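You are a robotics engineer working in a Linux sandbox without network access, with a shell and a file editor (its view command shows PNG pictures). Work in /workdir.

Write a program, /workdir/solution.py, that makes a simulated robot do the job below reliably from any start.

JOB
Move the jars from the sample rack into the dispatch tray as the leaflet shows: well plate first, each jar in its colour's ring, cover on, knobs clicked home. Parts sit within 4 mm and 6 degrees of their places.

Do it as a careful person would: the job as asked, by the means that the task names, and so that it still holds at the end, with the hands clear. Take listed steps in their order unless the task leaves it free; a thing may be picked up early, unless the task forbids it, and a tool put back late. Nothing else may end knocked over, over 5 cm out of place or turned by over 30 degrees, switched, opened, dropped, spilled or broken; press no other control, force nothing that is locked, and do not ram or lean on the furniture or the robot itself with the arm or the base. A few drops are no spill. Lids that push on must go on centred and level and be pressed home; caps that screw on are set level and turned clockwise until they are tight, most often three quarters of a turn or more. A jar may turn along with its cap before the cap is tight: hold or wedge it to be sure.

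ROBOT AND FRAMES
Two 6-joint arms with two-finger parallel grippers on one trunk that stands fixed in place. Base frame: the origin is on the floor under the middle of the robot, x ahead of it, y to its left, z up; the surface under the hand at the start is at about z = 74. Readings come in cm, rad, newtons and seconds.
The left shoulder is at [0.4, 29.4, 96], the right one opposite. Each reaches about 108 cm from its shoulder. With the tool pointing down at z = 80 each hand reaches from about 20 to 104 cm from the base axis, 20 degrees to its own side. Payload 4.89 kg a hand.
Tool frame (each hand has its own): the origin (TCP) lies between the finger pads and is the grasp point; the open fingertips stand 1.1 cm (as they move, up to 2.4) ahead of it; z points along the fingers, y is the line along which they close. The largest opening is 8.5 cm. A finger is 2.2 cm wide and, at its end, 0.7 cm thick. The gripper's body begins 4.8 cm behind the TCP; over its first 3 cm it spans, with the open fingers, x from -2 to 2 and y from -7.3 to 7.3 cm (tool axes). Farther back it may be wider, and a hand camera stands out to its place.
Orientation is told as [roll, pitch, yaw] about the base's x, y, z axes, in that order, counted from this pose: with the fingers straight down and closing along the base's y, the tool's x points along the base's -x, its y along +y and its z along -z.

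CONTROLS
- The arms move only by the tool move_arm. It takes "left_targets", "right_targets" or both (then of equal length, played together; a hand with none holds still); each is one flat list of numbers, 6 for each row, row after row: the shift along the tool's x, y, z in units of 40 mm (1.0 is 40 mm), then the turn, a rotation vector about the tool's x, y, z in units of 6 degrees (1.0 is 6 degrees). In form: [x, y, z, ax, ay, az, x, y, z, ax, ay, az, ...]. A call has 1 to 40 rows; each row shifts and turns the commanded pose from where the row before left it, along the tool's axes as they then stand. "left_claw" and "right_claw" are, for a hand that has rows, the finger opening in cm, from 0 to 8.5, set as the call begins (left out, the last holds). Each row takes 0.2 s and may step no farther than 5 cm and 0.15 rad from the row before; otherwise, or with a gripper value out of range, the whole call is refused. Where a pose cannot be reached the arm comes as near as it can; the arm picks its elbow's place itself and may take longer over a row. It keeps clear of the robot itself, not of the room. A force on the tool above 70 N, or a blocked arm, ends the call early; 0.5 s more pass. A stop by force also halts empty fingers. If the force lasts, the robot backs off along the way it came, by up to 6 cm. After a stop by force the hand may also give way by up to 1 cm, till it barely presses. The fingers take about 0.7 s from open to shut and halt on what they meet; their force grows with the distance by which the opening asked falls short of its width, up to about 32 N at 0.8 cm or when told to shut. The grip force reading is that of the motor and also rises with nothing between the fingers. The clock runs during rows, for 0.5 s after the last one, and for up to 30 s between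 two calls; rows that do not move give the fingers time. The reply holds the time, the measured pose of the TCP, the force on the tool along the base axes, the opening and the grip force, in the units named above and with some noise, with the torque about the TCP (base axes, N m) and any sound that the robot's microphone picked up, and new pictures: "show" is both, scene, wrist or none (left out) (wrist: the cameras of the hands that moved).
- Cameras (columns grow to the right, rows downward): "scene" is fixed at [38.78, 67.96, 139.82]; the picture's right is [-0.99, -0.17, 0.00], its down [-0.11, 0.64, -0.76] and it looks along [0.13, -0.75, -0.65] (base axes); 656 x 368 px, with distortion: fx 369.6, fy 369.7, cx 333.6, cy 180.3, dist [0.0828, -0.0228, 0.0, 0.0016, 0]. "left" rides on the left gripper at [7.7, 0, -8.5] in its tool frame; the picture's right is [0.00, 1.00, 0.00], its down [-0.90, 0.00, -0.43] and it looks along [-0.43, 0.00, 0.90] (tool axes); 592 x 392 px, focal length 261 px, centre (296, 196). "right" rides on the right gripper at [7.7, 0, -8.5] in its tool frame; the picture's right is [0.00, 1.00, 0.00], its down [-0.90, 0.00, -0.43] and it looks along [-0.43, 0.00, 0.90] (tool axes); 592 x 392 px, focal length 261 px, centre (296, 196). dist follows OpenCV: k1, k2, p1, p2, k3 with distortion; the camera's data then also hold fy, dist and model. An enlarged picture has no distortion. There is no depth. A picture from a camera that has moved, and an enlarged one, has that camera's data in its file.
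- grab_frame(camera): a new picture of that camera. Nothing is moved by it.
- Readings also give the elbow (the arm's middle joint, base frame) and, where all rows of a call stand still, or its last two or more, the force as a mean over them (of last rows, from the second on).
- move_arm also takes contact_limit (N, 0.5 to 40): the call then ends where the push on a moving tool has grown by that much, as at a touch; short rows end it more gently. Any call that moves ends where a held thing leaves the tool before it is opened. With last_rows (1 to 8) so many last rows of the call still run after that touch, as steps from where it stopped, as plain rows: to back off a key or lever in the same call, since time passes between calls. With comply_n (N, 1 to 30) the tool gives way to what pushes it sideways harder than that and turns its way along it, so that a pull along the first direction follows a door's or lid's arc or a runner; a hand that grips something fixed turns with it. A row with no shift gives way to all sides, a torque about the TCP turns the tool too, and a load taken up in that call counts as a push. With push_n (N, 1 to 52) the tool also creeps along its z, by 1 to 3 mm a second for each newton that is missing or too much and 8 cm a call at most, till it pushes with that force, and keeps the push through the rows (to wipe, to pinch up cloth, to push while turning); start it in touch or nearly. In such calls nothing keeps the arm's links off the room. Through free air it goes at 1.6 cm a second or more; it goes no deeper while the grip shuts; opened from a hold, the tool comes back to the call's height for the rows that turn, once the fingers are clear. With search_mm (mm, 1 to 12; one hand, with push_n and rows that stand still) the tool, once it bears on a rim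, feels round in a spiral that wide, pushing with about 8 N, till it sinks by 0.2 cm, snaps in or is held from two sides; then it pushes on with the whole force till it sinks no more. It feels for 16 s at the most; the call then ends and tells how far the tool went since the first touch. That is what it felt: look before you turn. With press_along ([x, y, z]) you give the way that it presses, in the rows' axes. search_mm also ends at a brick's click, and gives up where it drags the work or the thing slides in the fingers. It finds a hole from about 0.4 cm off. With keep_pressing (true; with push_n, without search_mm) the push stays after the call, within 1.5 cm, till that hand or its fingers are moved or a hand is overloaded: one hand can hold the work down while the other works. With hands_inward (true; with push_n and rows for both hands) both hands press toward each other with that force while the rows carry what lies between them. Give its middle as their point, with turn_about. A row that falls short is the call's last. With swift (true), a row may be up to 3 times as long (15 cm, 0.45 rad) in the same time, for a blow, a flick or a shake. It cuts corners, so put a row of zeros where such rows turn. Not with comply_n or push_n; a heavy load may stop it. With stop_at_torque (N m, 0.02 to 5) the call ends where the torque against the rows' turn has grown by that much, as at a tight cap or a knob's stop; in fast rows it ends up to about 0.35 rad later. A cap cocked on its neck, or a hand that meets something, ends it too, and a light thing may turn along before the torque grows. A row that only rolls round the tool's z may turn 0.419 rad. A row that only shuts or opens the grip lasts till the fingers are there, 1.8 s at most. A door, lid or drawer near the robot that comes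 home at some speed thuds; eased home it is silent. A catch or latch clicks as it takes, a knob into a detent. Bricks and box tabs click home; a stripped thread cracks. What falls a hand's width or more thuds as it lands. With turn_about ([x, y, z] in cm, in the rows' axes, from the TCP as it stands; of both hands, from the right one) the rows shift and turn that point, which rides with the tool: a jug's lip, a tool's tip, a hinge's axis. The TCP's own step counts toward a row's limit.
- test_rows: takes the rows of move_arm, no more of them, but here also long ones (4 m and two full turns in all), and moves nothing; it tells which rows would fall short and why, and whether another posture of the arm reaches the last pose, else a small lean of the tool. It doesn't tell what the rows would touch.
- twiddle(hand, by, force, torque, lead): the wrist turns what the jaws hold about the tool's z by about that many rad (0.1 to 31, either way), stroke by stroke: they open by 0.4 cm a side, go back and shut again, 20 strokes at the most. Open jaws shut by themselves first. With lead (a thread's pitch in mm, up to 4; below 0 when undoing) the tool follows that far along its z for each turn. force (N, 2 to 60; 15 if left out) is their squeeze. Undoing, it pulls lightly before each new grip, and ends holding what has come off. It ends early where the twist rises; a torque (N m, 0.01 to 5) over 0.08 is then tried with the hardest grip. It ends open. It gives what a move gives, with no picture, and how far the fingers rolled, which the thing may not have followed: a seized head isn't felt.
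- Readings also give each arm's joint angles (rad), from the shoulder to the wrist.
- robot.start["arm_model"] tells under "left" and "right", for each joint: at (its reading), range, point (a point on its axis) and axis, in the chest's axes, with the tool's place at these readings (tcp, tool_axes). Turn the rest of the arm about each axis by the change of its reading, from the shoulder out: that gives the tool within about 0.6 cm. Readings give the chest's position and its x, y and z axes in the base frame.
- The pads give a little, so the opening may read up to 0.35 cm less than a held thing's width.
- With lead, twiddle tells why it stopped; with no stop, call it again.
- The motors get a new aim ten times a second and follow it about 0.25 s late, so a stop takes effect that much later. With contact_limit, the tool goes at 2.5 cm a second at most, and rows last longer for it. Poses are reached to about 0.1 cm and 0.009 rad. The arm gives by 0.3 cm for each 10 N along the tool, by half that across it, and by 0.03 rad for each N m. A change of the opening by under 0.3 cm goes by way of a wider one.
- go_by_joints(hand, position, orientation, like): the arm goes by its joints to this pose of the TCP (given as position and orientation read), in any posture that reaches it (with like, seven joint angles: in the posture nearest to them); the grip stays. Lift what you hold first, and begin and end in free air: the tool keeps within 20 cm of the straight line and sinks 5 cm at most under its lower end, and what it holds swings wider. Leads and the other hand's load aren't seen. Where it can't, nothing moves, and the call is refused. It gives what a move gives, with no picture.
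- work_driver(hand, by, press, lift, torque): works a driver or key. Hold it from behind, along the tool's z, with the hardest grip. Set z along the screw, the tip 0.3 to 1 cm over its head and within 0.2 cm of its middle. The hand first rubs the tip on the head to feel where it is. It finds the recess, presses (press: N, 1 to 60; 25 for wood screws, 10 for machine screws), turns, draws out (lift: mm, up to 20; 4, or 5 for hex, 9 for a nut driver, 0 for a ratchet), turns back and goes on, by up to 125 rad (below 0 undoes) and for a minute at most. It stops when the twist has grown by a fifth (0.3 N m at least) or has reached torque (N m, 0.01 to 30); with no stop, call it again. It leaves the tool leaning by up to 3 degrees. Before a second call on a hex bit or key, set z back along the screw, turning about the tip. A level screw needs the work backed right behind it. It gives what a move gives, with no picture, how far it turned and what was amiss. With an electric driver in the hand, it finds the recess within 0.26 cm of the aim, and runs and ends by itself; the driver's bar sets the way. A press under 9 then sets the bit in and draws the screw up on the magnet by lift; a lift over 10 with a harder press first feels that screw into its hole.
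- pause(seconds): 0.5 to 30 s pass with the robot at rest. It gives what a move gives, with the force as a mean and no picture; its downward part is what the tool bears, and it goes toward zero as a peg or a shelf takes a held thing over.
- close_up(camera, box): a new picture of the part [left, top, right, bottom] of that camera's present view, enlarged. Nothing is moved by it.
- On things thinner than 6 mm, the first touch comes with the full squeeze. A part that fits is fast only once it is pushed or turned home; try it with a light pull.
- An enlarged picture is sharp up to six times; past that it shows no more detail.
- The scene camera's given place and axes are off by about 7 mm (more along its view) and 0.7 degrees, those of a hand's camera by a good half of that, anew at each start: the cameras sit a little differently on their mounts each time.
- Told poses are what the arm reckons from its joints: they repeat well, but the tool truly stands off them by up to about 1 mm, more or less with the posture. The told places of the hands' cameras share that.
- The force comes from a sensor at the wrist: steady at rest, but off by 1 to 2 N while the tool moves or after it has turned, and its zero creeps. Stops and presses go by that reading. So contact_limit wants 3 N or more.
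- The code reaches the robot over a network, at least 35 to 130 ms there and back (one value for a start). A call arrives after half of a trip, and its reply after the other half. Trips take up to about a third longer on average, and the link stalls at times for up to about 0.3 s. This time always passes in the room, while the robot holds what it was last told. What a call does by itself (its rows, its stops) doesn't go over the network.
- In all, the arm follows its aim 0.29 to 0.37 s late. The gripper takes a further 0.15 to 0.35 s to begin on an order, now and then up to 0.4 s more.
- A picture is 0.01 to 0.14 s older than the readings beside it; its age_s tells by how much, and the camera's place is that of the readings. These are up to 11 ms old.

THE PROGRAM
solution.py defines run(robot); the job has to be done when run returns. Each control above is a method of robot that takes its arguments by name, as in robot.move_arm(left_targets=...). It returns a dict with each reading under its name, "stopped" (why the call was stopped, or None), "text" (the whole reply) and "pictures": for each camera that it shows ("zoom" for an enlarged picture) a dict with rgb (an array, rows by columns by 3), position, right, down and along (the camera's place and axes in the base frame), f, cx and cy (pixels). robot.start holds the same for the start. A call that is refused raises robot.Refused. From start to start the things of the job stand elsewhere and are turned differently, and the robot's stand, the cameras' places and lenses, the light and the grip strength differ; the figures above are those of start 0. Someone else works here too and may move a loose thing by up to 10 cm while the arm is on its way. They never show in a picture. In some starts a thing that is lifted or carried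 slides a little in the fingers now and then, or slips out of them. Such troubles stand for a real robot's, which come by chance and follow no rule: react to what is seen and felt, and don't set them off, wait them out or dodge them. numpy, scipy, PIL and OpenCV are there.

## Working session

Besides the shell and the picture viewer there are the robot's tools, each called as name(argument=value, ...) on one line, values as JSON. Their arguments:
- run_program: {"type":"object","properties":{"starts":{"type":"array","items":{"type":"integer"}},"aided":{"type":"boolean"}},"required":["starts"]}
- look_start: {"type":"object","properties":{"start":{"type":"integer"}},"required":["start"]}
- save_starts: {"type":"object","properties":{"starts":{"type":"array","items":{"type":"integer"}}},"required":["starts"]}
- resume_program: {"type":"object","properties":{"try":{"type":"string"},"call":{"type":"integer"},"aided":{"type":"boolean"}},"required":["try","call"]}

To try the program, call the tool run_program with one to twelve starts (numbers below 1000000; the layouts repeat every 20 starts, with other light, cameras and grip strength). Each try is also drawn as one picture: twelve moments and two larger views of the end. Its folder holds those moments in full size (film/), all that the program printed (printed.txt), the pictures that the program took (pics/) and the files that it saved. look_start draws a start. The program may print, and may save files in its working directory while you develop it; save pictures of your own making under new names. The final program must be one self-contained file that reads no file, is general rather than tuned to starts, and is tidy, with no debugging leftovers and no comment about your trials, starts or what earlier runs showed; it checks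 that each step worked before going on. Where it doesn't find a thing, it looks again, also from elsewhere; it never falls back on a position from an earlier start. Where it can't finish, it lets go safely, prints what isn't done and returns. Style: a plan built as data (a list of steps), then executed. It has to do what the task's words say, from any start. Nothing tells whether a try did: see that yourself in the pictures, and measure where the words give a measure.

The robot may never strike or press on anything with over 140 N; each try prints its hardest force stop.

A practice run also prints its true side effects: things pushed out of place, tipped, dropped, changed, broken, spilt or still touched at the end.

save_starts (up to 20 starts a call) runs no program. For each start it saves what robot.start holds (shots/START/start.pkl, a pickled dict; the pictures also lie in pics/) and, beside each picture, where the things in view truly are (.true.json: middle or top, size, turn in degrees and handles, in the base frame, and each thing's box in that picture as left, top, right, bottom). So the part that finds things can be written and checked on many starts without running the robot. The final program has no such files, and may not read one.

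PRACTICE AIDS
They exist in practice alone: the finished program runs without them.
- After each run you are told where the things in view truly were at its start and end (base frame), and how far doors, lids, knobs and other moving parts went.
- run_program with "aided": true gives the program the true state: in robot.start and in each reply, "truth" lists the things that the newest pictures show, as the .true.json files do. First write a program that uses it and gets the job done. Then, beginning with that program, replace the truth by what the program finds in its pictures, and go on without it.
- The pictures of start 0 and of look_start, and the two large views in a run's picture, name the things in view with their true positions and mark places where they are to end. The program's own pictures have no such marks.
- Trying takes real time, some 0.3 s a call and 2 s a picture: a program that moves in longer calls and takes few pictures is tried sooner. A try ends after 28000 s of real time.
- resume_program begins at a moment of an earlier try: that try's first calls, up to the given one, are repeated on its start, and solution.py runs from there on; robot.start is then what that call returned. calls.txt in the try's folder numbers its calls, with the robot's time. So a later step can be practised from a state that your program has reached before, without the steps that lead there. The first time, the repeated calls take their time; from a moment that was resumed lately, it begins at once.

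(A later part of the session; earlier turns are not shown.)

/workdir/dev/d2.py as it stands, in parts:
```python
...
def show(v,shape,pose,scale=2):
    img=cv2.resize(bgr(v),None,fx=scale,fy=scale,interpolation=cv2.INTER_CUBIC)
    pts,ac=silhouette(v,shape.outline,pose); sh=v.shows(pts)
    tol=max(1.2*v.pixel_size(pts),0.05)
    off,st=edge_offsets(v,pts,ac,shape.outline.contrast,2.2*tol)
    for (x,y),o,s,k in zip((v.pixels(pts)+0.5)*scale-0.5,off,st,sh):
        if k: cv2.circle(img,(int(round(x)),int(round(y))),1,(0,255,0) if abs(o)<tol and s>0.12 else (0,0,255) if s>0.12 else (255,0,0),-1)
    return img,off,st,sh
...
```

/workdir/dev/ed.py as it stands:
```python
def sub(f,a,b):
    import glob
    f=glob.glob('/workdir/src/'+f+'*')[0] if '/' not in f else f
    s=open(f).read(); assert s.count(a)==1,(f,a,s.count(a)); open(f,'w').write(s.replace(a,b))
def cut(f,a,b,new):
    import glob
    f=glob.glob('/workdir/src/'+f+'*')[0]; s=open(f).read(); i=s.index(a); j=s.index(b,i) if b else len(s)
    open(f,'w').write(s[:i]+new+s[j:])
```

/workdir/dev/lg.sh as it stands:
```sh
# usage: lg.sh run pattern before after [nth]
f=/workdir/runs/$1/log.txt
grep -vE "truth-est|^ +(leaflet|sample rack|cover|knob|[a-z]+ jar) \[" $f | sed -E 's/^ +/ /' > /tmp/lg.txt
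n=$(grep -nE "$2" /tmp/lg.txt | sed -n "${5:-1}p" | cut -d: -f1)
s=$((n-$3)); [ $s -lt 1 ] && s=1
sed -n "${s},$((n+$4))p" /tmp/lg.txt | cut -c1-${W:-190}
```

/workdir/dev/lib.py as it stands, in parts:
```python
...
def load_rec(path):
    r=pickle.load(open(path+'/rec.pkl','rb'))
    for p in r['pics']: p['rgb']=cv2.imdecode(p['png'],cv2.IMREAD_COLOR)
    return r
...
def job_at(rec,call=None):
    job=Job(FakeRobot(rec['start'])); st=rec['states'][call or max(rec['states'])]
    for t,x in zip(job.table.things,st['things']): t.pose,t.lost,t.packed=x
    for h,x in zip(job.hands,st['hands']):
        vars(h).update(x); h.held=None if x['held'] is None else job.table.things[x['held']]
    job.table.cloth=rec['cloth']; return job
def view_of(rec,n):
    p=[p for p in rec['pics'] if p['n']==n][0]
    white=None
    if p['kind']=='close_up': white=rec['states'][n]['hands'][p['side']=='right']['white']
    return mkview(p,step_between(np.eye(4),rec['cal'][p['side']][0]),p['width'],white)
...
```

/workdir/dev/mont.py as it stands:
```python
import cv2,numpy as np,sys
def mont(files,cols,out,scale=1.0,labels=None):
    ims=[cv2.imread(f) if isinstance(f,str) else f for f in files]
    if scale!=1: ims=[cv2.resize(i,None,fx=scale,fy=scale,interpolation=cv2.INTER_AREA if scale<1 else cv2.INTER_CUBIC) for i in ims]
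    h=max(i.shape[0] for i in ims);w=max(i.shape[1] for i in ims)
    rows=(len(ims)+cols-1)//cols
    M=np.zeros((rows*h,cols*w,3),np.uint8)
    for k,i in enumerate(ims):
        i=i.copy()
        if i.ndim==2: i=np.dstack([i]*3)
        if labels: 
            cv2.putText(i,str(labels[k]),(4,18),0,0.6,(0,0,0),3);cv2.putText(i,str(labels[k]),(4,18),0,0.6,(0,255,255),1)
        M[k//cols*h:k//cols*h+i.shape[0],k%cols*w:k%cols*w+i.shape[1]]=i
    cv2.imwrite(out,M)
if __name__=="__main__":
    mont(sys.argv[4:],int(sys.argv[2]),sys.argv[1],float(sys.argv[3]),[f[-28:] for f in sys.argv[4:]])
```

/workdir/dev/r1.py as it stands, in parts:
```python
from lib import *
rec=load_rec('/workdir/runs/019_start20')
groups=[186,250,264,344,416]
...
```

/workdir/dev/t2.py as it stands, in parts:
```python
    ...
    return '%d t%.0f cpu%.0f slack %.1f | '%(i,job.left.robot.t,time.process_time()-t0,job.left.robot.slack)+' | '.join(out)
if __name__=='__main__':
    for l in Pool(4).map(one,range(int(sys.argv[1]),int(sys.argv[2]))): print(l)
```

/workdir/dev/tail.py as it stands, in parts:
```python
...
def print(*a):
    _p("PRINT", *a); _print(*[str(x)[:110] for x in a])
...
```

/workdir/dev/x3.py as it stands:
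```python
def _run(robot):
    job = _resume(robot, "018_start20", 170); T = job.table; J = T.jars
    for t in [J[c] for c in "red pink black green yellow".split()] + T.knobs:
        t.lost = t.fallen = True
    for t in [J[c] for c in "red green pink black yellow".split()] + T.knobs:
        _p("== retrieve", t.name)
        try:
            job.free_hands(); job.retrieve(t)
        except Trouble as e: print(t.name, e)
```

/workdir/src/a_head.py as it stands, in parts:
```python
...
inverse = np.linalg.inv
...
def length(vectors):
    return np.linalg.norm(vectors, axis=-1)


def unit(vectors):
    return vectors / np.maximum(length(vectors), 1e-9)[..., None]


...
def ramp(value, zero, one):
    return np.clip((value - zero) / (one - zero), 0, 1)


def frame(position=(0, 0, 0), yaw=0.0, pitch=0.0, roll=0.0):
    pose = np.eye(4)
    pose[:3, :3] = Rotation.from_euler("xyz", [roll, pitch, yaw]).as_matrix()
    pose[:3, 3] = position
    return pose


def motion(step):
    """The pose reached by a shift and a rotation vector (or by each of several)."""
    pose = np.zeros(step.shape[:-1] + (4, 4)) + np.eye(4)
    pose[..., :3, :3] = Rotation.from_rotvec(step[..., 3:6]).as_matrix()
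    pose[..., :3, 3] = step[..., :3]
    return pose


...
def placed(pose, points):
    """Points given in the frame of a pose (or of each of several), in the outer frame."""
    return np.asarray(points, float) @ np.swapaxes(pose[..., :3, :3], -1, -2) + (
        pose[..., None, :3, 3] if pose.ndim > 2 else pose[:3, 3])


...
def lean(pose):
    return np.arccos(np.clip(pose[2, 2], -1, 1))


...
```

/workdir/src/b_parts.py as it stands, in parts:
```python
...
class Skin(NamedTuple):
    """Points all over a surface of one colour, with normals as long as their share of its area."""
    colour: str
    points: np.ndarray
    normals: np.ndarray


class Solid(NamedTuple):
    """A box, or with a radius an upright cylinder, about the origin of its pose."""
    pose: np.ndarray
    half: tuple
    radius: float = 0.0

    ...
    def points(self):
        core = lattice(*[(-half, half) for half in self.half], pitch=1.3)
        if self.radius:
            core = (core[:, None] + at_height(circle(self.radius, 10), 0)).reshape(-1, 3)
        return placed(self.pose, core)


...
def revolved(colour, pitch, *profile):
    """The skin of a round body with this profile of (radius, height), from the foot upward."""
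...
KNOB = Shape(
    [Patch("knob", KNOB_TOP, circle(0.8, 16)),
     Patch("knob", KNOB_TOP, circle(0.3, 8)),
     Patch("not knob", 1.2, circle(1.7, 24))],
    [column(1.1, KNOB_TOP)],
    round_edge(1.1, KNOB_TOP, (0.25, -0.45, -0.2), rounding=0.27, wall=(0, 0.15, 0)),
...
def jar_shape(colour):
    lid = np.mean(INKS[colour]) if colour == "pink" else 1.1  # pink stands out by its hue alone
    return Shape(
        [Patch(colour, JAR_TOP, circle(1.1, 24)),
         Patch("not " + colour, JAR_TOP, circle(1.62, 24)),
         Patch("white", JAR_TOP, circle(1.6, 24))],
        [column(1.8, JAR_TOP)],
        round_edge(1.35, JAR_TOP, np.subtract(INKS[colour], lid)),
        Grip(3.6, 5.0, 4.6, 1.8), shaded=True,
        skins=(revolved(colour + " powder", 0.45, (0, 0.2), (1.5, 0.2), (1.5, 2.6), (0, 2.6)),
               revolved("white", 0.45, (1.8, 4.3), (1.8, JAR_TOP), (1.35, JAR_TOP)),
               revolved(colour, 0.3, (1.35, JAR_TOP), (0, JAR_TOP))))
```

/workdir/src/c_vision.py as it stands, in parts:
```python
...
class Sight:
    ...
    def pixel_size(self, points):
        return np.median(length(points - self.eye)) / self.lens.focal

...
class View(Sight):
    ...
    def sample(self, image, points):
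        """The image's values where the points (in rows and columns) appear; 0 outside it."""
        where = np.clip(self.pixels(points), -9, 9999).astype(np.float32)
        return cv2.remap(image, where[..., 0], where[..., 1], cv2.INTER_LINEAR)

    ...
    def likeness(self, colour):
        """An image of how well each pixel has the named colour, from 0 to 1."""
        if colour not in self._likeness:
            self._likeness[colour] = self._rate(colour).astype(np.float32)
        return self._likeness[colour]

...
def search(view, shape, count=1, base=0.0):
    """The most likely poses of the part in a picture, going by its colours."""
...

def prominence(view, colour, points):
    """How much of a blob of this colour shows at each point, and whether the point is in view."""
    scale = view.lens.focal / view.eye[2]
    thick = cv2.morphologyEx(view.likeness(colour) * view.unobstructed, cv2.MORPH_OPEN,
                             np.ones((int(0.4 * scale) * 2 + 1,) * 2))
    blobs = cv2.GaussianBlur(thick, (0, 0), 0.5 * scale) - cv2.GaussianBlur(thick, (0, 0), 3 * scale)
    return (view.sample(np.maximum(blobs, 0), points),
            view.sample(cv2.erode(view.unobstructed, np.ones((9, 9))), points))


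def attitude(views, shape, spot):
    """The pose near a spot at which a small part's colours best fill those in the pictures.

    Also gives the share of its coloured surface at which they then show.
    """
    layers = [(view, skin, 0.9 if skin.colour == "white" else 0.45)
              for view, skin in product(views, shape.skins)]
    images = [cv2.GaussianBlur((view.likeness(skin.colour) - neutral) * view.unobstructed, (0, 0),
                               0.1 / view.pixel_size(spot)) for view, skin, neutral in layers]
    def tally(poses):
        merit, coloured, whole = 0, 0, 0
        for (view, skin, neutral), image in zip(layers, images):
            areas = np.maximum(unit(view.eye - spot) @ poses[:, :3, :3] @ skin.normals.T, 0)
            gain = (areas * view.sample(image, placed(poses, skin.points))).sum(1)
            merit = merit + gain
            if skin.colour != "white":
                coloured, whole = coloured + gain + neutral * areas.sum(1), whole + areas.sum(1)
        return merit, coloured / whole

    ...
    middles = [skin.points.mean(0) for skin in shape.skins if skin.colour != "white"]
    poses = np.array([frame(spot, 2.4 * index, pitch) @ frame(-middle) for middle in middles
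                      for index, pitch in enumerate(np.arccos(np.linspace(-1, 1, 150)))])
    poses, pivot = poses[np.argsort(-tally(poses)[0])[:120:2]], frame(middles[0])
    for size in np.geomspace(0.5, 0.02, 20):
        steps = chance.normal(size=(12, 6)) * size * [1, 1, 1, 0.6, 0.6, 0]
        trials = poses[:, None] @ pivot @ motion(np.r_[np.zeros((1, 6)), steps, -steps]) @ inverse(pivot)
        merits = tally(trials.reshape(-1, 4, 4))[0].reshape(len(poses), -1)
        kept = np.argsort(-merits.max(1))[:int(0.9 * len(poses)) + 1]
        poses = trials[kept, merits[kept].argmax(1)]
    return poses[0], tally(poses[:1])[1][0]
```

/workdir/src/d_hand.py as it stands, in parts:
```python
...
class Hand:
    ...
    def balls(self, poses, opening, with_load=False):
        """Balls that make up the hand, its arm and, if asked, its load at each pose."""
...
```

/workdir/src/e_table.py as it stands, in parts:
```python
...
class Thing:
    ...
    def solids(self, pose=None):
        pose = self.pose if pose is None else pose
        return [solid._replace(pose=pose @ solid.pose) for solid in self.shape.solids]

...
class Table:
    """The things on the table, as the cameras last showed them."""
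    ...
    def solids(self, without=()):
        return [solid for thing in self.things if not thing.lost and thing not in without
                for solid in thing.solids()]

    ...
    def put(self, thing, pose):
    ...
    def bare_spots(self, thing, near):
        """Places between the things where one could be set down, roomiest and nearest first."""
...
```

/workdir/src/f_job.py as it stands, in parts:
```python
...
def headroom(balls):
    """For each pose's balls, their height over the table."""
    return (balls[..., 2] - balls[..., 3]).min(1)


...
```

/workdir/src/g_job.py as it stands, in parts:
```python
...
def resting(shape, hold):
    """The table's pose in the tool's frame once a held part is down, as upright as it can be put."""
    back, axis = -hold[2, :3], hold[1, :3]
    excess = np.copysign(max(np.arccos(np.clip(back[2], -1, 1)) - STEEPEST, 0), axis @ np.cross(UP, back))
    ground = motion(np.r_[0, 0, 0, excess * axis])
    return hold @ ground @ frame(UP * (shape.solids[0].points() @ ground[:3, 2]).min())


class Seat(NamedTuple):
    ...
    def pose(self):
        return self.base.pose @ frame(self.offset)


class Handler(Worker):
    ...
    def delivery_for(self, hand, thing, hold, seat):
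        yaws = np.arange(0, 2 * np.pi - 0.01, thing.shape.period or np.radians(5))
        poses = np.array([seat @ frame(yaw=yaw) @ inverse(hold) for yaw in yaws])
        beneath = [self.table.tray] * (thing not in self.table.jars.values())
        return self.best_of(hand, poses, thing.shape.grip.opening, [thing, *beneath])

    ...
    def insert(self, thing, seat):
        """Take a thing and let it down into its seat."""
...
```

View /workdir/view/a.png

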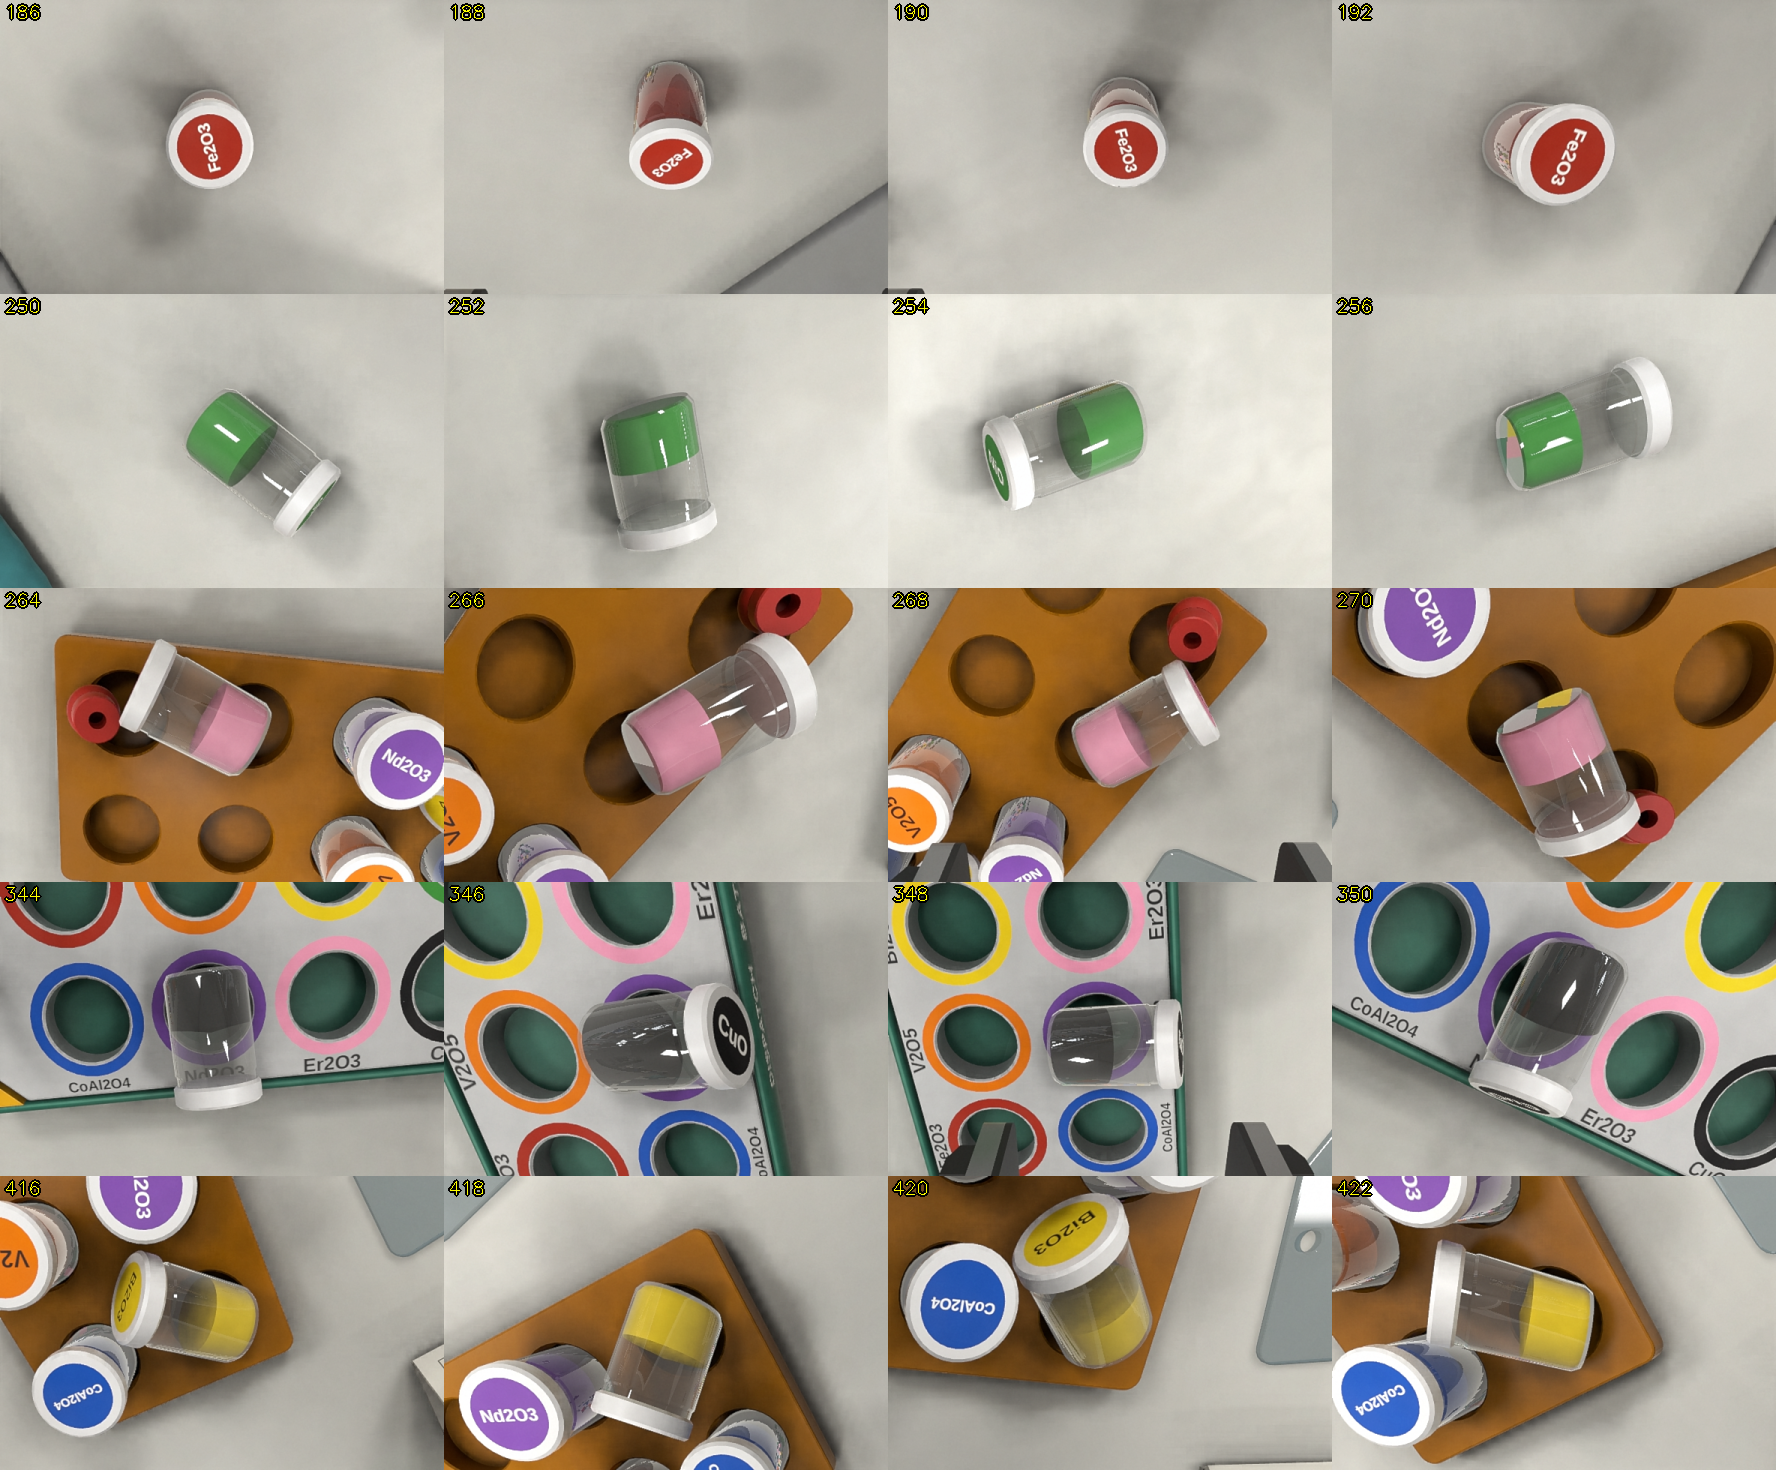

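```bash
cd /workdir && W=200 bash dev/lg.sh 019_start20 "> stand_up \(knob" 1 32; echo ......; W=200 bash dev/lg.sh 019_start20 "> stand_up \(pink" 1 32
```

```text
 attitude (view#430,view#432,view#434,view#436) [ 30.51  -10.243   1.   ] -> middle [ 30.578 -10.396   0.854] axis [ 0.69  -0.715  0.111] lean 84 share 0.87
 > stand_up (knob)
 < rescue_for (left,knob) -> ([31.65 -11.42 2.70 | r-2.3 p30.0 y-47.4],0.10)
 < rescue_for (right,knob) -> ([31.65 -11.42 2.70 | r-2.3 p30.0 y-47.4],0.21)
 #437 t928.7 right 2 {'right_claw': 3.6} [40.69, -10.13, 87.53] [-0.005, 0.002, 1.046] F [0.3, 0.0, 0.5] w 3.63 0.0  
 #438 t934.3 right 24  [31.73, -11.43, 81.15] [-0.039, 0.525, -0.824] F [-2.5, -4.6, 0.1] w 3.63 0.1  
 #439 t937.1 right 11 {'contact_limit': 4} [31.58, -11.42, 76.73] [-0.039, 0.525, -0.824] F [-0.5, -0.2, 0.4] w 3.63 0.0  
 #440 t938.8 right 2 {'right_claw': 1.0000000000000002} [31.59, -11.42, 76.72] [-0.039, 0.525, -0.824] F [0.0, -0.1, 0.6] w 2.15 23.9  
 TRUE press knob [30.5, -10.4, 75.1] yaw -132.0 tilt 81 in tool [ 0.48 -0.02  2.15]
 #441 t940.5 right 5  [31.6, -11.42, 79.13] [-0.039, 0.525, -0.824] F [-0.1, -0.1, -0.2] w 2.15 23.5  
 TRUE press knob [30.5, -10.4, 77.5] yaw -132.0 tilt 81 in tool [ 0.48 -0.03  2.16]
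 > set_down (right)
 #442 t944.5 right 10 {'contact_limit': 4} [31.63, -11.44, 76.69] [-0.039, 0.525, -0.824] F [0.3, 0.0, 1.1] w 2.15 23.6 STOP stopped in row 8 (right hand): the force on the tool changed by as much as 
 TRUE press knob [30.5, -10.4, 75.1] yaw -132.0 tilt 81 in tool [ 0.53 -0.04  2.15]
 > let_go (right)
 #443 t946.1 right 2 {'right_claw': 3.6} [31.62, -11.44, 76.69] [-0.039, 0.525, -0.824] F [0.1, 0.0, 0.5] w 3.63 0.1  
 TRUE press knob [30.6, -10.4, 75.0] yaw -131.0 tilt 80 in tool [0.41 0.04 2.19]
 #444 t948.2 right 7  [31.54, -11.36, 81.65] [-0.039, 0.525, -0.824] F [-0.1, 0.1, -0.1] w 3.63 0.1  
 > find_fallen (knob)
 #445 t951.2 right 11  [30.25, -9.91, 99.52] [0.0, 0.0, -0.305] F [1.0, 1.8, 0.4] w 3.63 0.1  
 #447 t956.1 right 20  [41.21, -17.32, 99.5] [0.0, -0.004, -1.874] F [-1.3, -0.6, 0.2] w 3.63 0.2  
 TRUE teal t-shirt [56.7, -43.6, 78.3] yaw None tilt None in tool [-20.37  22.63  21.28]
 #449 t962.2 right 26  [36.56, -21.68, 99.52] [0.0, 0.001, 0.22] F [2.1, 3.3, 0.6] w 3.63 0.1  
 #451 t965.1 right 9  [32.62, -8.34, 87.48] [-0.003, -0.001, 0.742] F [3.0, 4.0, 1.0] w 3.63 0.2  
 #453 t970.0 right 20  [40.37, -8.17, 87.5] [-0.002, 0.002, -0.829] F [0.1, 0.7, 0.2] w 3.63 0.0  
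 #455 t972.3 right 7  [29.71, -9.44, 87.47] [-0.002, 0.002, -0.829] F [0.5, 0.8, 0.4] w 3.63 0.1  
 #457 t977.2 right 20  [32.63, -20.08, 87.51] [0.0, -0.003, -2.396] F [-1.8, -1.1, 0.1] w 3.63 0.1  
 attitude (view#452,view#454,view#456,view#458) [ 30.51  -10.243   1.   ] -> middle [ 30.593 -10.432   0.901] axis [ 0.697 -0.698  0.166] lean 80 share 0.86
 > stand_up (knob)
 < rescue_for (left,knob) -> ([31.47 -11.26 2.80 | r-1.2 p20.0 y-45.6],0.02)
 < rescue_for (right,knob) -> ([31.47 -11.26 2.80 | r-1.2 p20.0 y-45.6],0.13)
 #459 t984.9 right 21  [31.48, -11.29, 81.28] [-0.018, 0.347, -0.794] F [0.4, 0.5, 0.5] w 3.63 0.0  
 #460 t987.8 right 11 {'contact_limit': 4} [31.51, -11.22, 76.8] [-0.018, 0.347, -0.794] F [-0.6, 0.0, 0.1] w 3.63 0.1  
 #461 t989.3 right 2 {'right_claw': 1.0000000000000002} [31.52, -11.22, 76.8] [-0.018, 0.347, -0.794] F [-0.6, -0.2, 0.0] w 2.15 23.2  
......
 attitude (view#264,view#266,view#268,view#270) [ 57.653 -17.378   2.95 ] -> middle [ 56.67  -16.487   3.141] axis [-0.868  0.495 -0.024] lean 91 share 0.74
 > stand_up (pink jar)
 < rescue_for (left,pink jar) -> ([54.44 -15.19 4.68 | r-1.0 p-20.0 y-29.4],1.54)
 < rescue_for (right,pink jar) -> ([54.19 -15.04 4.60 | r1.1 p30.0 y150.8],1.57)
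 #271 t560.9 right 2 {'right_claw': 5.0} [62.67, -8.59, 89.44] [0.0, 0.001, 2.096] F [3.4, 4.6, 0.3] w 4.96 0.1  
 #272 t563.9 right 11  [54.21, -15.05, 83.14] [0.014, 0.52, 2.626] F [3.2, 4.8, 1.5] w 4.96 0.1  
 #273 t566.8 right 12 {'contact_limit': 4} [54.28, -15.05, 79.29] [0.016, 0.52, 2.635] F [-0.3, -0.3, -0.3] w 4.96 0.0 STOP stopped in row 12 (right hand): the force on the tool changed by as much as 
 TRUE orange powder jar [63.5, -23.3, 77.0] yaw -120.0 tilt 0 in tool [9.33 2.61 8.02]
 TRUE yellow powder jar [68.8, -19.1, 77.0] yaw -55.0 tilt 65 in tool [11.59 -3.65  9.22]
 TRUE blue powder jar [69.0, -24.0, 77.0] yaw -96.0 tilt 0 in tool [13.8   0.52 10.55]
 TRUE purple powder jar [64.1, -17.8, 77.0] yaw -28.0 tilt 0 in tool [ 7.47 -2.47  6.88]
 TRUE press knob [52.2, -16.6, 76.2] yaw 55.0 tilt 147 in tool [-2.46  2.33  2.19]
 TRUE sample rack [61.1, -20.3, 74.8] yaw -6.0 tilt 0 in tool [5.15 1.15 8.14]
 #274 t568.5 right 2 {'right_claw': 2.4000000000000004} [54.27, -15.04, 79.31] [0.014, 0.52, 2.635] F [0.1, -0.1, 0.3] w 3.51 24.0  
 TRUE pink powder jar [56.6, -16.3, 77.2] yaw -118.0 tilt 87 in tool [ 1.25 -0.07  3.15]
 TRUE press knob [52.6, -16.7, 75.7] yaw 64.0 tilt 124 in tool [-2.36  2.22  2.84]
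 #275 t570.1 right 5  [54.22, -15.07, 81.83] [0.014, 0.52, 2.635] F [0.0, -0.1, -0.7] w 3.51 23.9  
 TRUE pink powder jar [56.6, -16.3, 79.7] yaw -118.0 tilt 87 in tool [ 1.27 -0.12  3.18]
 TRUE press knob [53.7, -16.9, 75.4] yaw 84.0 tilt 80 in tool [-2.82  1.77  5.82]
 > set_down (right)
 #276 t579.2 right 40  [38.67, -16.1, 85.78] [-0.014, -0.927, 0.045] F [-1.8, -1.4, -2.3] w 3.51 23.6  
 TRUE pink powder jar [40.4, -16.1, 82.8] yaw 103.0 tilt 4 in tool [ 1.35 -0.03  3.17]
 #277 t581.1 right 6  [38.47, -16.11, 82.87] [-0.012, -0.944, 0.007] F [-2.1, -1.3, -1.9] w 3.51 23.8  
 TRUE pink powder jar [40.2, -16.2, 79.9] yaw 101.0 tilt 3 in tool [ 1.39 -0.06  3.14]
 #278 t583.5 right 9 {'contact_limit': 4} [38.46, -16.12, 79.55] [-0.012, -0.944, 0.007] F [-0.1, 0.2, 0.8] w 3.51 24.4  
 TRUE pink powder jar [40.2, -16.2, 76.7] yaw 101.0 tilt 3 in tool [ 1.29 -0.06  3.08]
 > let_go (right)
 #279 t585.2 right 2 {'right_claw': 5.0} [38.46, -16.12, 79.55] [-0.012, -0.944, 0.007] F [-0.3, 0.3, 0.1] w 5.03 0.2  
 TRUE pink powder jar [40.1, -16.2, 76.6] yaw 102.0 tilt 0 in tool [ 1.43 -0.05  3.06]
 #280 t587.1 right 6  [38.45, -16.12, 84.55] [-0.012, -0.944, 0.007] F [-0.4, 0.0, -0.7] w 5.03 0.1  
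 > find_fallen (pink jar)
 #281 t590.5 right 13  [40.29, -16.25, 99.66] [0.004, -0.007, 0.0] F [-1.0, -1.9, -0.4] w 5.03 0.1  
 #283 t595.4 right 20  [52.96, -19.92, 99.62] [0.002, -0.004, -1.564] F [-3.7, -4.6, -0.7] w 5.03 0.0  
 #285 t598.1 right 9  [39.85, -10.55, 99.56] [0.002, -0.002, -1.564] F [-3.2, -5.2, -0.4] w 5.03 0.0  
```

```bash
cd /workdir/dev && cat > r2.py <<'EOF'
from lib import *
rec=load_rec('/workdir/runs/019_start20')
job=job_at(rec,441); T=job.table; h=job.right; thing=h.held
for t in T.things:
    if not t.lost: T.put(t,t.pose)
spots=T.bare_spots(thing,h.pose); print(len(spots))
print(h.hold, resting(thing.shape,h.hold))
for spot in spots[:4]:
    goal,cost=job.delivery_for(h,thing,resting(thing.shape,h.hold),spot)
    print(spot[:3,3],cost, goal[:3,3], headroom(h.balls(goal[None],3.6)))
EOF
python3 r2.py
```

```text
14
[[-0.595 -0.002 -0.804  1.034]
 [-0.001  1.    -0.003  0.   ]
 [ 0.804 -0.001 -0.595  2.871]
 [ 0.     0.     0.     1.   ]] [[-0.595 -0.002 -0.804  1.034]
 [-0.001  1.    -0.003  0.   ]
 [ 0.804 -0.001 -0.595  2.871]
 [ 0.     0.     0.     1.   ]]
[56.   7.5  0. ] inf [54.306  7.506  2.538] [-2.127]
[58.    -8.289  0.   ] inf [56.306 -8.284  2.538] [-2.127]
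[56.     5.526  0.   ] inf [54.306  5.532  2.538] [-2.127]
[ 58.    -10.263   0.   ] inf [ 56.306 -10.257   2.538] [-2.127]
```

```bash
cd /workdir && cat > /tmp/e3.py <<'EOF'
import sys; sys.path.insert(0,'/workdir/dev')
from ed import *
sub('c_','''            areas = np.maximum(unit(view.eye - spot) @ poses[:, :3, :3] @ skin.normals.T, 0)
''','''            areas = exposure(shape, skin, unit(view.eye - spot) @ poses[:, :3, :3])
''')
sub('c_','''def attitude(views, shape, spot):''','''def exposure(shape, skin, directions):
    """The area that each point of a skin shows in each direction, past the part's top."""
    body = shape.solids[0]
    rise = 2 * body.half[2] - 0.4 - skin.points[:, 2:]
    slants = directions[:, None, :2] / np.maximum(directions[:, None, 2:], 1e-3)
    hidden = (length(skin.points[:, :2] + rise * slants) < body.radius) & (rise[:, 0] > 0.3)
    return np.maximum(directions @ skin.normals.T, 0) * ~hidden


def attitude(views, shape, spot):''')
sub('b_','''revolved(colour + " powder", 0.45, (0, 0.2), (1.5, 0.2), (1.5, 2.6), (0, 2.6))''','''revolved(colour + " powder", 0.4, (1.5, 0.1), (1.5, 2.1), (0, 2.1))''')
EOF
python3 /tmp/e3.py; cd dev; cat > r3.py <<'EOF'
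from lib import *
rec=load_rec('/workdir/runs/019_start20')
T=Table()
cases=[]
for l in open('/workdir/runs/019_start20/log.txt'):
    if l.startswith('== retrieve'): name=l.split()[2]
    m=re.search(r'attitude \(view#(\d+).*?\) \[(.*?)\]',l)
    if m: cases.append((name,int(m[1]),np.array(m[2].split(),float)))
def one(c):
    name,g,spot=c
    sh=KNOB if name=='knob' else T.jars[name].shape
    vs=[view_of(rec,g+2*k) for k in range(4)]
    t=time.process_time(); pose,share=attitude(vs,sh,spot); t=time.process_time()-t
    mid=placed(pose,sh.solids[0].pose[:3,3])
    tr=min([x for x in vs[0].picture['truth'] if name in x['name']],key=lambda x:length(np.subtract(x['centre'],[0,0,74])-mid))
    return '%s %d err %s mid z %.1f lean %.0f true %s share %.2f cpu %.1f'%(name,g,(mid-np.subtract(tr['centre'],[0,0,74])).round(2),mid[2],np.degrees(lean(pose)),tr['tilt'],share,t)
if __name__=='__main__':
    from multiprocessing import Pool
    print('\n'.join(Pool(2).map(one,cases)))
EOF
python3 r3.py
```

```text
red 178 err [-32.83   9.94  -0.29] mid z 2.3 lean 107 true 0 share 0.42 cpu 5.2
red 186 err [-0.54 -1.22  0.94] mid z 3.5 lean 103 true 0 share 0.69 cpu 4.4
red 194 err [0.35 1.29 1.05] mid z 3.6 lean 102 true 0 share 0.71 cpu 4.8
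red 220 err [-34.79   8.86  -1.75] mid z 0.9 lean 103 true 0 share 0.65 cpu 5.1
red 228 err [-54.43  15.58  -3.24] mid z -0.6 lean 106 true 0 share 0.67 cpu 5.1
red 236 err [ 1.47 -0.49  1.38] mid z 4.0 lean 85 true 0 share 0.68 cpu 4.7
green 250 err [ 0.   -0.06 -0.04] mid z 1.7 lean 88 true 88 share 0.87 cpu 4.6
pink 264 err [ 0.11 -0.05 -0.14] mid z 3.1 lean 88 true 87 share 0.92 cpu 4.4
pink 288 err [-0.34  1.27  1.16] mid z 3.8 lean 96 true 0 share 0.75 cpu 4.6
pink 296 err [ 1.2  -0.69  1.09] mid z 3.7 lean 98 true 0 share 0.76 cpu 4.7
pink 322 err [-1.11 -0.67  1.24] mid z 3.8 lean 97 true 0 share 0.76 cpu 4.9
pink 330 err [-0.79 -1.    1.14] mid z 3.7 lean 97 true 0 share 0.76 cpu 4.9
black 344 err [-0.02 -0.04 -0.14] mid z 3.5 lean 78 true 79 share 0.71 cpu 5.0
black 352 err [17.34 -2.87 -4.13] mid z -0.5 lean 111 true 79 share 0.84 cpu 4.5
black 360 err [17.43 -0.46 -3.77] mid z -0.2 lean 121 true 79 share 0.79 cpu 4.8
black 386 err [ 0.01 -0.05 -0.2 ] mid z 3.4 lean 79 true 79 share 0.72 cpu 4.8
black 394 err [17.26 -1.13 -4.08] mid z -0.5 lean 111 true 79 share 0.84 cpu 4.2
black 402 err [ 11.33 -35.98  -0.04] mid z 3.6 lean 155 true 79 share 0.26 cpu 4.6
yellow 416 err [-0.    0.01 -0.12] mid z 2.9 lean 67 true 65 share 0.86 cpu 5.0
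knob 430 err [ 0.08  0.   -0.15] mid z 0.9 lean 84 true 81 share 0.87 cpu 5.0
knob 452 err [-0.02 -0.04 -0.12] mid z 0.9 lean 81 true 80 share 0.86 cpu 7.5
knob 473 err [-0.02 -0.01 -0.11] mid z 0.9 lean 81 true 80 share 0.87 cpu 7.0
knob 494 err [ 0.04 -0.05 -0.06] mid z 0.9 lean 80 true 81 share 0.86 cpu 7.2
knob 515 err [-0.01  0.01 -0.05] mid z 1.4 lean 79 true 80 share 0.87 cpu 7.8
```

```bash
cd /workdir && cat > /tmp/e4.py <<'EOF'
import sys; sys.path.insert(0,'/workdir/dev')
from ed import *
cut('c_','def attitude(views, shape, spot):',None,'''def evidence_of(view, colour, neutral, spot):
    """An image that speaks for or against a colour, with lettering and glints filled in."""
    scale = 1 / view.pixel_size(spot)
    filled = cv2.morphologyEx(view.likeness(colour), cv2.MORPH_CLOSE, disc(0.2 * scale))
    return cv2.GaussianBlur((filled - neutral) * view.unobstructed, (0, 0), 0.1 * scale)


def attitude(views, shape, spot):
    """The pose near a spot at which a small part's colours best fill those in the pictures.

    Also gives the share of its coloured surface at which they then show.
    """
    layers = [(view, skin, 0.9 if skin.colour == "white" else 0.55)
              for view, skin in product(views, shape.skins)]
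    images = [evidence_of(view, skin.colour, neutral, spot) for view, skin, neutral in layers]

    def tally(poses):
        merit, coloured, whole = 0, 0, 1e-6
        for (view, skin, neutral), image in zip(layers, images):
            areas = exposure(shape, skin, unit(view.eye - spot) @ poses[:, :3, :3])
            gain = (areas * view.sample(image, placed(poses, skin.points))).sum(1)
            merit = merit + gain
            if skin.colour != "white":
                coloured, whole = coloured + gain + neutral * areas.sum(1), whole + areas.sum(1)
        return merit, coloured / whole

    def improved(poses, pivot):
        chance = np.random.default_rng(0)
        for size in np.geomspace(0.7, 0.02, 20):
            steps = chance.normal(size=(12, 6)) * size * [1, 1, 1, 0.5, 0.5, 0]
            trials = poses[:, None] @ pivot @ motion(np.r_[0 * steps[:1], steps, -steps]) @ inverse(pivot)
            merits = tally(trials.reshape(-1, 4, 4))[0].reshape(len(poses), -1)
            kept = np.argsort(-merits.max(1))[:int(0.8 * len(poses)) + 1]
            poses = trials[kept, merits[kept].argmax(1)]
        return poses[0]

    turns = np.array([frame(spot, 2.4 * index, pitch)
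                      for index, pitch in enumerate(np.arccos(np.linspace(-1, 1, 40)))])
    pivots = [frame(skin.points.mean(0)) for skin in shape.skins if skin.colour != "white"]
    poses = np.array([improved(turns @ inverse(pivot), pivot) for pivot in pivots])
    merits, shares = tally(poses)
    return poses[merits.argmax()], shares[merits.argmax()]


''')
sub('c_','''def prominence(view, colour, points):''','''def disc(radius):
    return cv2.getStructuringElement(cv2.MORPH_ELLIPSE, (2 * int(radius) + 1,) * 2)


def prominence(view, colour, points):''')
sub('c_','''    thick = cv2.morphologyEx(view.likeness(colour) * view.unobstructed, cv2.MORPH_OPEN,
                             np.ones((int(0.4 * scale) * 2 + 1,) * 2))''','''    thick = cv2.morphologyEx(view.likeness(colour) * view.unobstructed, cv2.MORPH_OPEN, disc(0.45 * scale))''')
EOF
python3 /tmp/e4.py; cd dev; python3 r3.py
```

```text
red 178 err [-29.54  12.57   4.13] mid z 6.7 lean 168 true 0 share 0.38 cpu 3.6
red 186 err [-0.6  -1.1   0.91] mid z 3.5 lean 103 true 0 share 0.76 cpu 3.4
red 194 err [0.31 1.24 0.97] mid z 3.6 lean 102 true 0 share 0.78 cpu 3.4
red 220 err [-34.67   8.83  -1.76] mid z 0.8 lean 107 true 0 share 0.66 cpu 3.7
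red 228 err [-54.52  15.66  -3.22] mid z -0.6 lean 107 true 0 share 0.67 cpu 3.4
red 236 err [ 1.43 -0.7   1.27] mid z 3.9 lean 90 true 0 share 0.78 cpu 3.5
green 250 err [-0.01 -0.07 -0.12] mid z 1.6 lean 90 true 88 share 0.91 cpu 3.6
pink 264 err [ 0.12 -0.05 -0.16] mid z 3.0 lean 89 true 87 share 0.93 cpu 3.9
pink 288 err [-0.29  1.21  1.01] mid z 3.6 lean 101 true 0 share 0.77 cpu 3.3
pink 296 err [ 1.14 -0.71  0.97] mid z 3.6 lean 102 true 0 share 0.79 cpu 3.9
pink 322 err [-1.14 -0.43  1.01] mid z 3.6 lean 102 true 0 share 0.77 cpu 3.6
pink 330 err [-0.73 -0.96  0.99] mid z 3.6 lean 102 true 0 share 0.78 cpu 3.5
black 344 err [-0.01 -0.04 -0.27] mid z 3.3 lean 78 true 79 share 0.82 cpu 3.4
black 352 err [17.35 -2.84 -4.16] mid z -0.6 lean 110 true 79 share 0.87 cpu 3.8
black 360 err [17.48  0.26 -3.87] mid z -0.3 lean 124 true 79 share 0.84 cpu 3.3
black 386 err [ 0.03 -0.06 -0.31] mid z 3.3 lean 78 true 79 share 0.82 cpu 3.7
black 394 err [17.28 -1.35 -4.14] mid z -0.5 lean 111 true 79 share 0.88 cpu 3.6
black 402 err [ 10.35 -34.35   2.61] mid z 6.2 lean 158 true 79 share 0.16 cpu 3.4
yellow 416 err [ 1.39  2.27 -1.75] mid z 1.2 lean 108 true 65 share 0.85 cpu 3.5
knob 430 err [ 0.07  0.01 -0.15] mid z 0.8 lean 84 true 81 share 0.87 cpu 2.9
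knob 452 err [-0.01 -0.03 -0.12] mid z 0.9 lean 81 true 80 share 0.87 cpu 2.7
knob 473 err [-0.02 -0.   -0.11] mid z 0.9 lean 82 true 80 share 0.87 cpu 3.0
knob 494 err [ 0.04 -0.04 -0.08] mid z 0.9 lean 84 true 81 share 0.87 cpu 2.6
knob 515 err [-0.    0.01 -0.08] mid z 1.3 lean 79 true 80 share 0.88 cpu 2.6
```

```bash
cd /workdir/dev; cat > r4.py <<'EOF'
from lib import *
rec=load_rec('/workdir/runs/019_start20')
T=Table()
ims=[]
for name,g,spot,true in (('red',186,(85.442,-25.162,4.9),frame((85.9,-25.4,0))),('pink',288,(40.2,-16.08,5.55),frame((40.1,-16.2,0)))):
    sh=T.jars[name].shape; spot=np.array(spot)
    vs=[view_of(rec,g+2*k) for k in range(4)]
    pose,_=attitude(vs,sh,spot)
    for P in (true,pose):
        for skin in sh.skins:
            neutral=0.9 if skin.colour=='white' else 0.55
            o=[]
            for v in vs:
                a=exposure(sh,skin,unit(v.eye-spot)[None]@P[:3,:3]); im=evidence_of(v,skin.colour,neutral,spot)
                o.append(((a*v.sample(im,placed(P[None],skin.points))).sum(),a.sum()))
            print(name,skin.colour,np.round(o,1).tolist())
    for v in vs:
        im=np.dstack([(evidence_of(v,sh.skins[k].colour,0,spot)*255).astype(np.uint8) for k in (1,0,2)])
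        ims.append(im)
mont(ims,4,'/workdir/view/a.png',0.5)
EOF
python3 r4.py
```

```text
red red powder [[-1.2, 2.2], [-0.4, 8.3], [-2.3, 4.4], [-2.4, 4.8]]
red white [[0.4, 5.1], [0.3, 5.5], [0.5, 5.4], [0.5, 5.4]]
red red [[2.2, 5.6], [1.6, 4.2], [2.1, 5.3], [2.1, 5.2]]
red red powder [[1.5, 6.0], [0.8, 5.7], [1.4, 4.9], [1.1, 6.0]]
red white [[0.3, 3.2], [0.3, 3.1], [0.3, 2.7], [0.3, 3.3]]
red red [[-0.0, 0.0], [0.0, 0.0], [0.0, 0.0], [-0.0, 0.0]]
pink pink powder [[-1.0, 2.2], [-1.5, 4.8], [-1.3, 4.4], [-1.2, 4.9]]
pink white [[0.5, 5.1], [0.5, 5.4], [0.5, 5.4], [0.5, 5.4]]
pink pink [[2.3, 5.6], [2.1, 5.2], [2.1, 5.3], [2.1, 5.2]]
pink pink powder [[1.7, 6.3], [1.5, 4.9], [1.1, 5.8], [1.1, 5.9]]
pink white [[0.3, 3.4], [0.3, 2.6], [0.3, 3.1], [0.3, 3.2]]
pink pink [[-0.1, 0.3], [0.0, 0.0], [0.0, 0.0], [0.0, 0.0]]
```

```bash
cd /workdir && cat > /tmp/e5.py <<'EOF'
import sys; sys.path.insert(0,'/workdir/dev')
from ed import *
cut('c_','def exposure(','def evidence_of(','')
sub('c_','''            areas = exposure(shape, skin, unit(view.eye - spot) @ poses[:, :3, :3])
''','''            areas = skin.areas(unit(view.eye - spot) @ poses[:, :3, :3])
''')
sub('c_','else 0.55)','else 0.5)')
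sub('c_','int(0.8 * len(poses)) + 1','int(0.9 * len(poses)) + 1')
sub('b_','''    normals: np.ndarray

''','''    normals: np.ndarray

    def areas(self, directions):
        """What each point shows in each direction; powder does not show from the lid's side."""
        areas = np.maximum(directions @ self.normals.T, 0)
        return areas * ramp(directions[:, 2:], 0.85, 0.65) if "powder" in self.colour else areas

''')
EOF
python3 /tmp/e5.py; cd dev; python3 r3.py
```

```text
red 178 err [-31.93   9.73   0.05] mid z 2.7 lean 104 true 0 share 0.43 cpu 3.8
red 186 err [ 0.12 -0.19 -0.01] mid z 2.6 lean 4 true 0 share 0.88 cpu 4.0
red 194 err [ 0.3  -0.   -0.02] mid z 2.6 lean 6 true 0 share 0.91 cpu 4.1
red 220 err [-34.75   8.82  -1.74] mid z 0.9 lean 104 true 0 share 0.66 cpu 4.0
red 228 err [-55.71  14.53  -4.28] mid z -1.7 lean 16 true 0 share 0.75 cpu 4.2
red 236 err [-0.1   0.01 -0.04] mid z 2.6 lean 3 true 0 share 0.88 cpu 3.7
green 250 err [-0.01 -0.06 -0.09] mid z 1.6 lean 89 true 88 share 0.91 cpu 3.3
pink 264 err [ 0.11 -0.06 -0.15] mid z 3.0 lean 89 true 87 share 0.93 cpu 3.6
pink 288 err [-0.04  0.01 -0.11] mid z 2.5 lean 3 true 0 share 0.97 cpu 3.9
pink 296 err [ 0.06 -0.09 -0.08] mid z 2.5 lean 2 true 0 share 0.98 cpu 3.5
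pink 322 err [ 0.    0.05 -0.13] mid z 2.5 lean 2 true 0 share 0.97 cpu 3.7
pink 330 err [-0.01 -0.05 -0.05] mid z 2.6 lean 1 true 0 share 0.98 cpu 3.8
black 344 err [-0.   -0.03 -0.29] mid z 3.3 lean 77 true 79 share 0.82 cpu 3.8
black 352 err [19.4  -3.21 -3.86] mid z -0.3 lean 108 true 79 share 0.85 cpu 3.8
black 360 err [17.44 -0.16 -3.8 ] mid z -0.2 lean 122 true 79 share 0.83 cpu 3.3
black 386 err [ 0.03 -0.05 -0.32] mid z 3.3 lean 78 true 79 share 0.83 cpu 3.7
black 394 err [17.22 -0.73 -4.09] mid z -0.5 lean 110 true 79 share 0.87 cpu 3.7
black 402 err [ 10.42 -34.47   2.49] mid z 6.1 lean 155 true 79 share 0.17 cpu 3.3
yellow 416 err [ 0.02  0.04 -0.09] mid z 2.9 lean 68 true 65 share 0.88 cpu 3.3
knob 430 err [ 0.08  0.01 -0.14] mid z 0.9 lean 84 true 81 share 0.87 cpu 3.7
knob 452 err [-0.02 -0.03 -0.13] mid z 0.9 lean 82 true 80 share 0.87 cpu 3.1
knob 473 err [-0.02 -0.01 -0.13] mid z 0.9 lean 82 true 80 share 0.87 cpu 3.0
knob 494 err [ 0.04 -0.05 -0.07] mid z 0.9 lean 83 true 81 share 0.87 cpu 3.3
knob 515 err [-0.    0.   -0.08] mid z 1.3 lean 79 true 80 share 0.88 cpu 2.9
```

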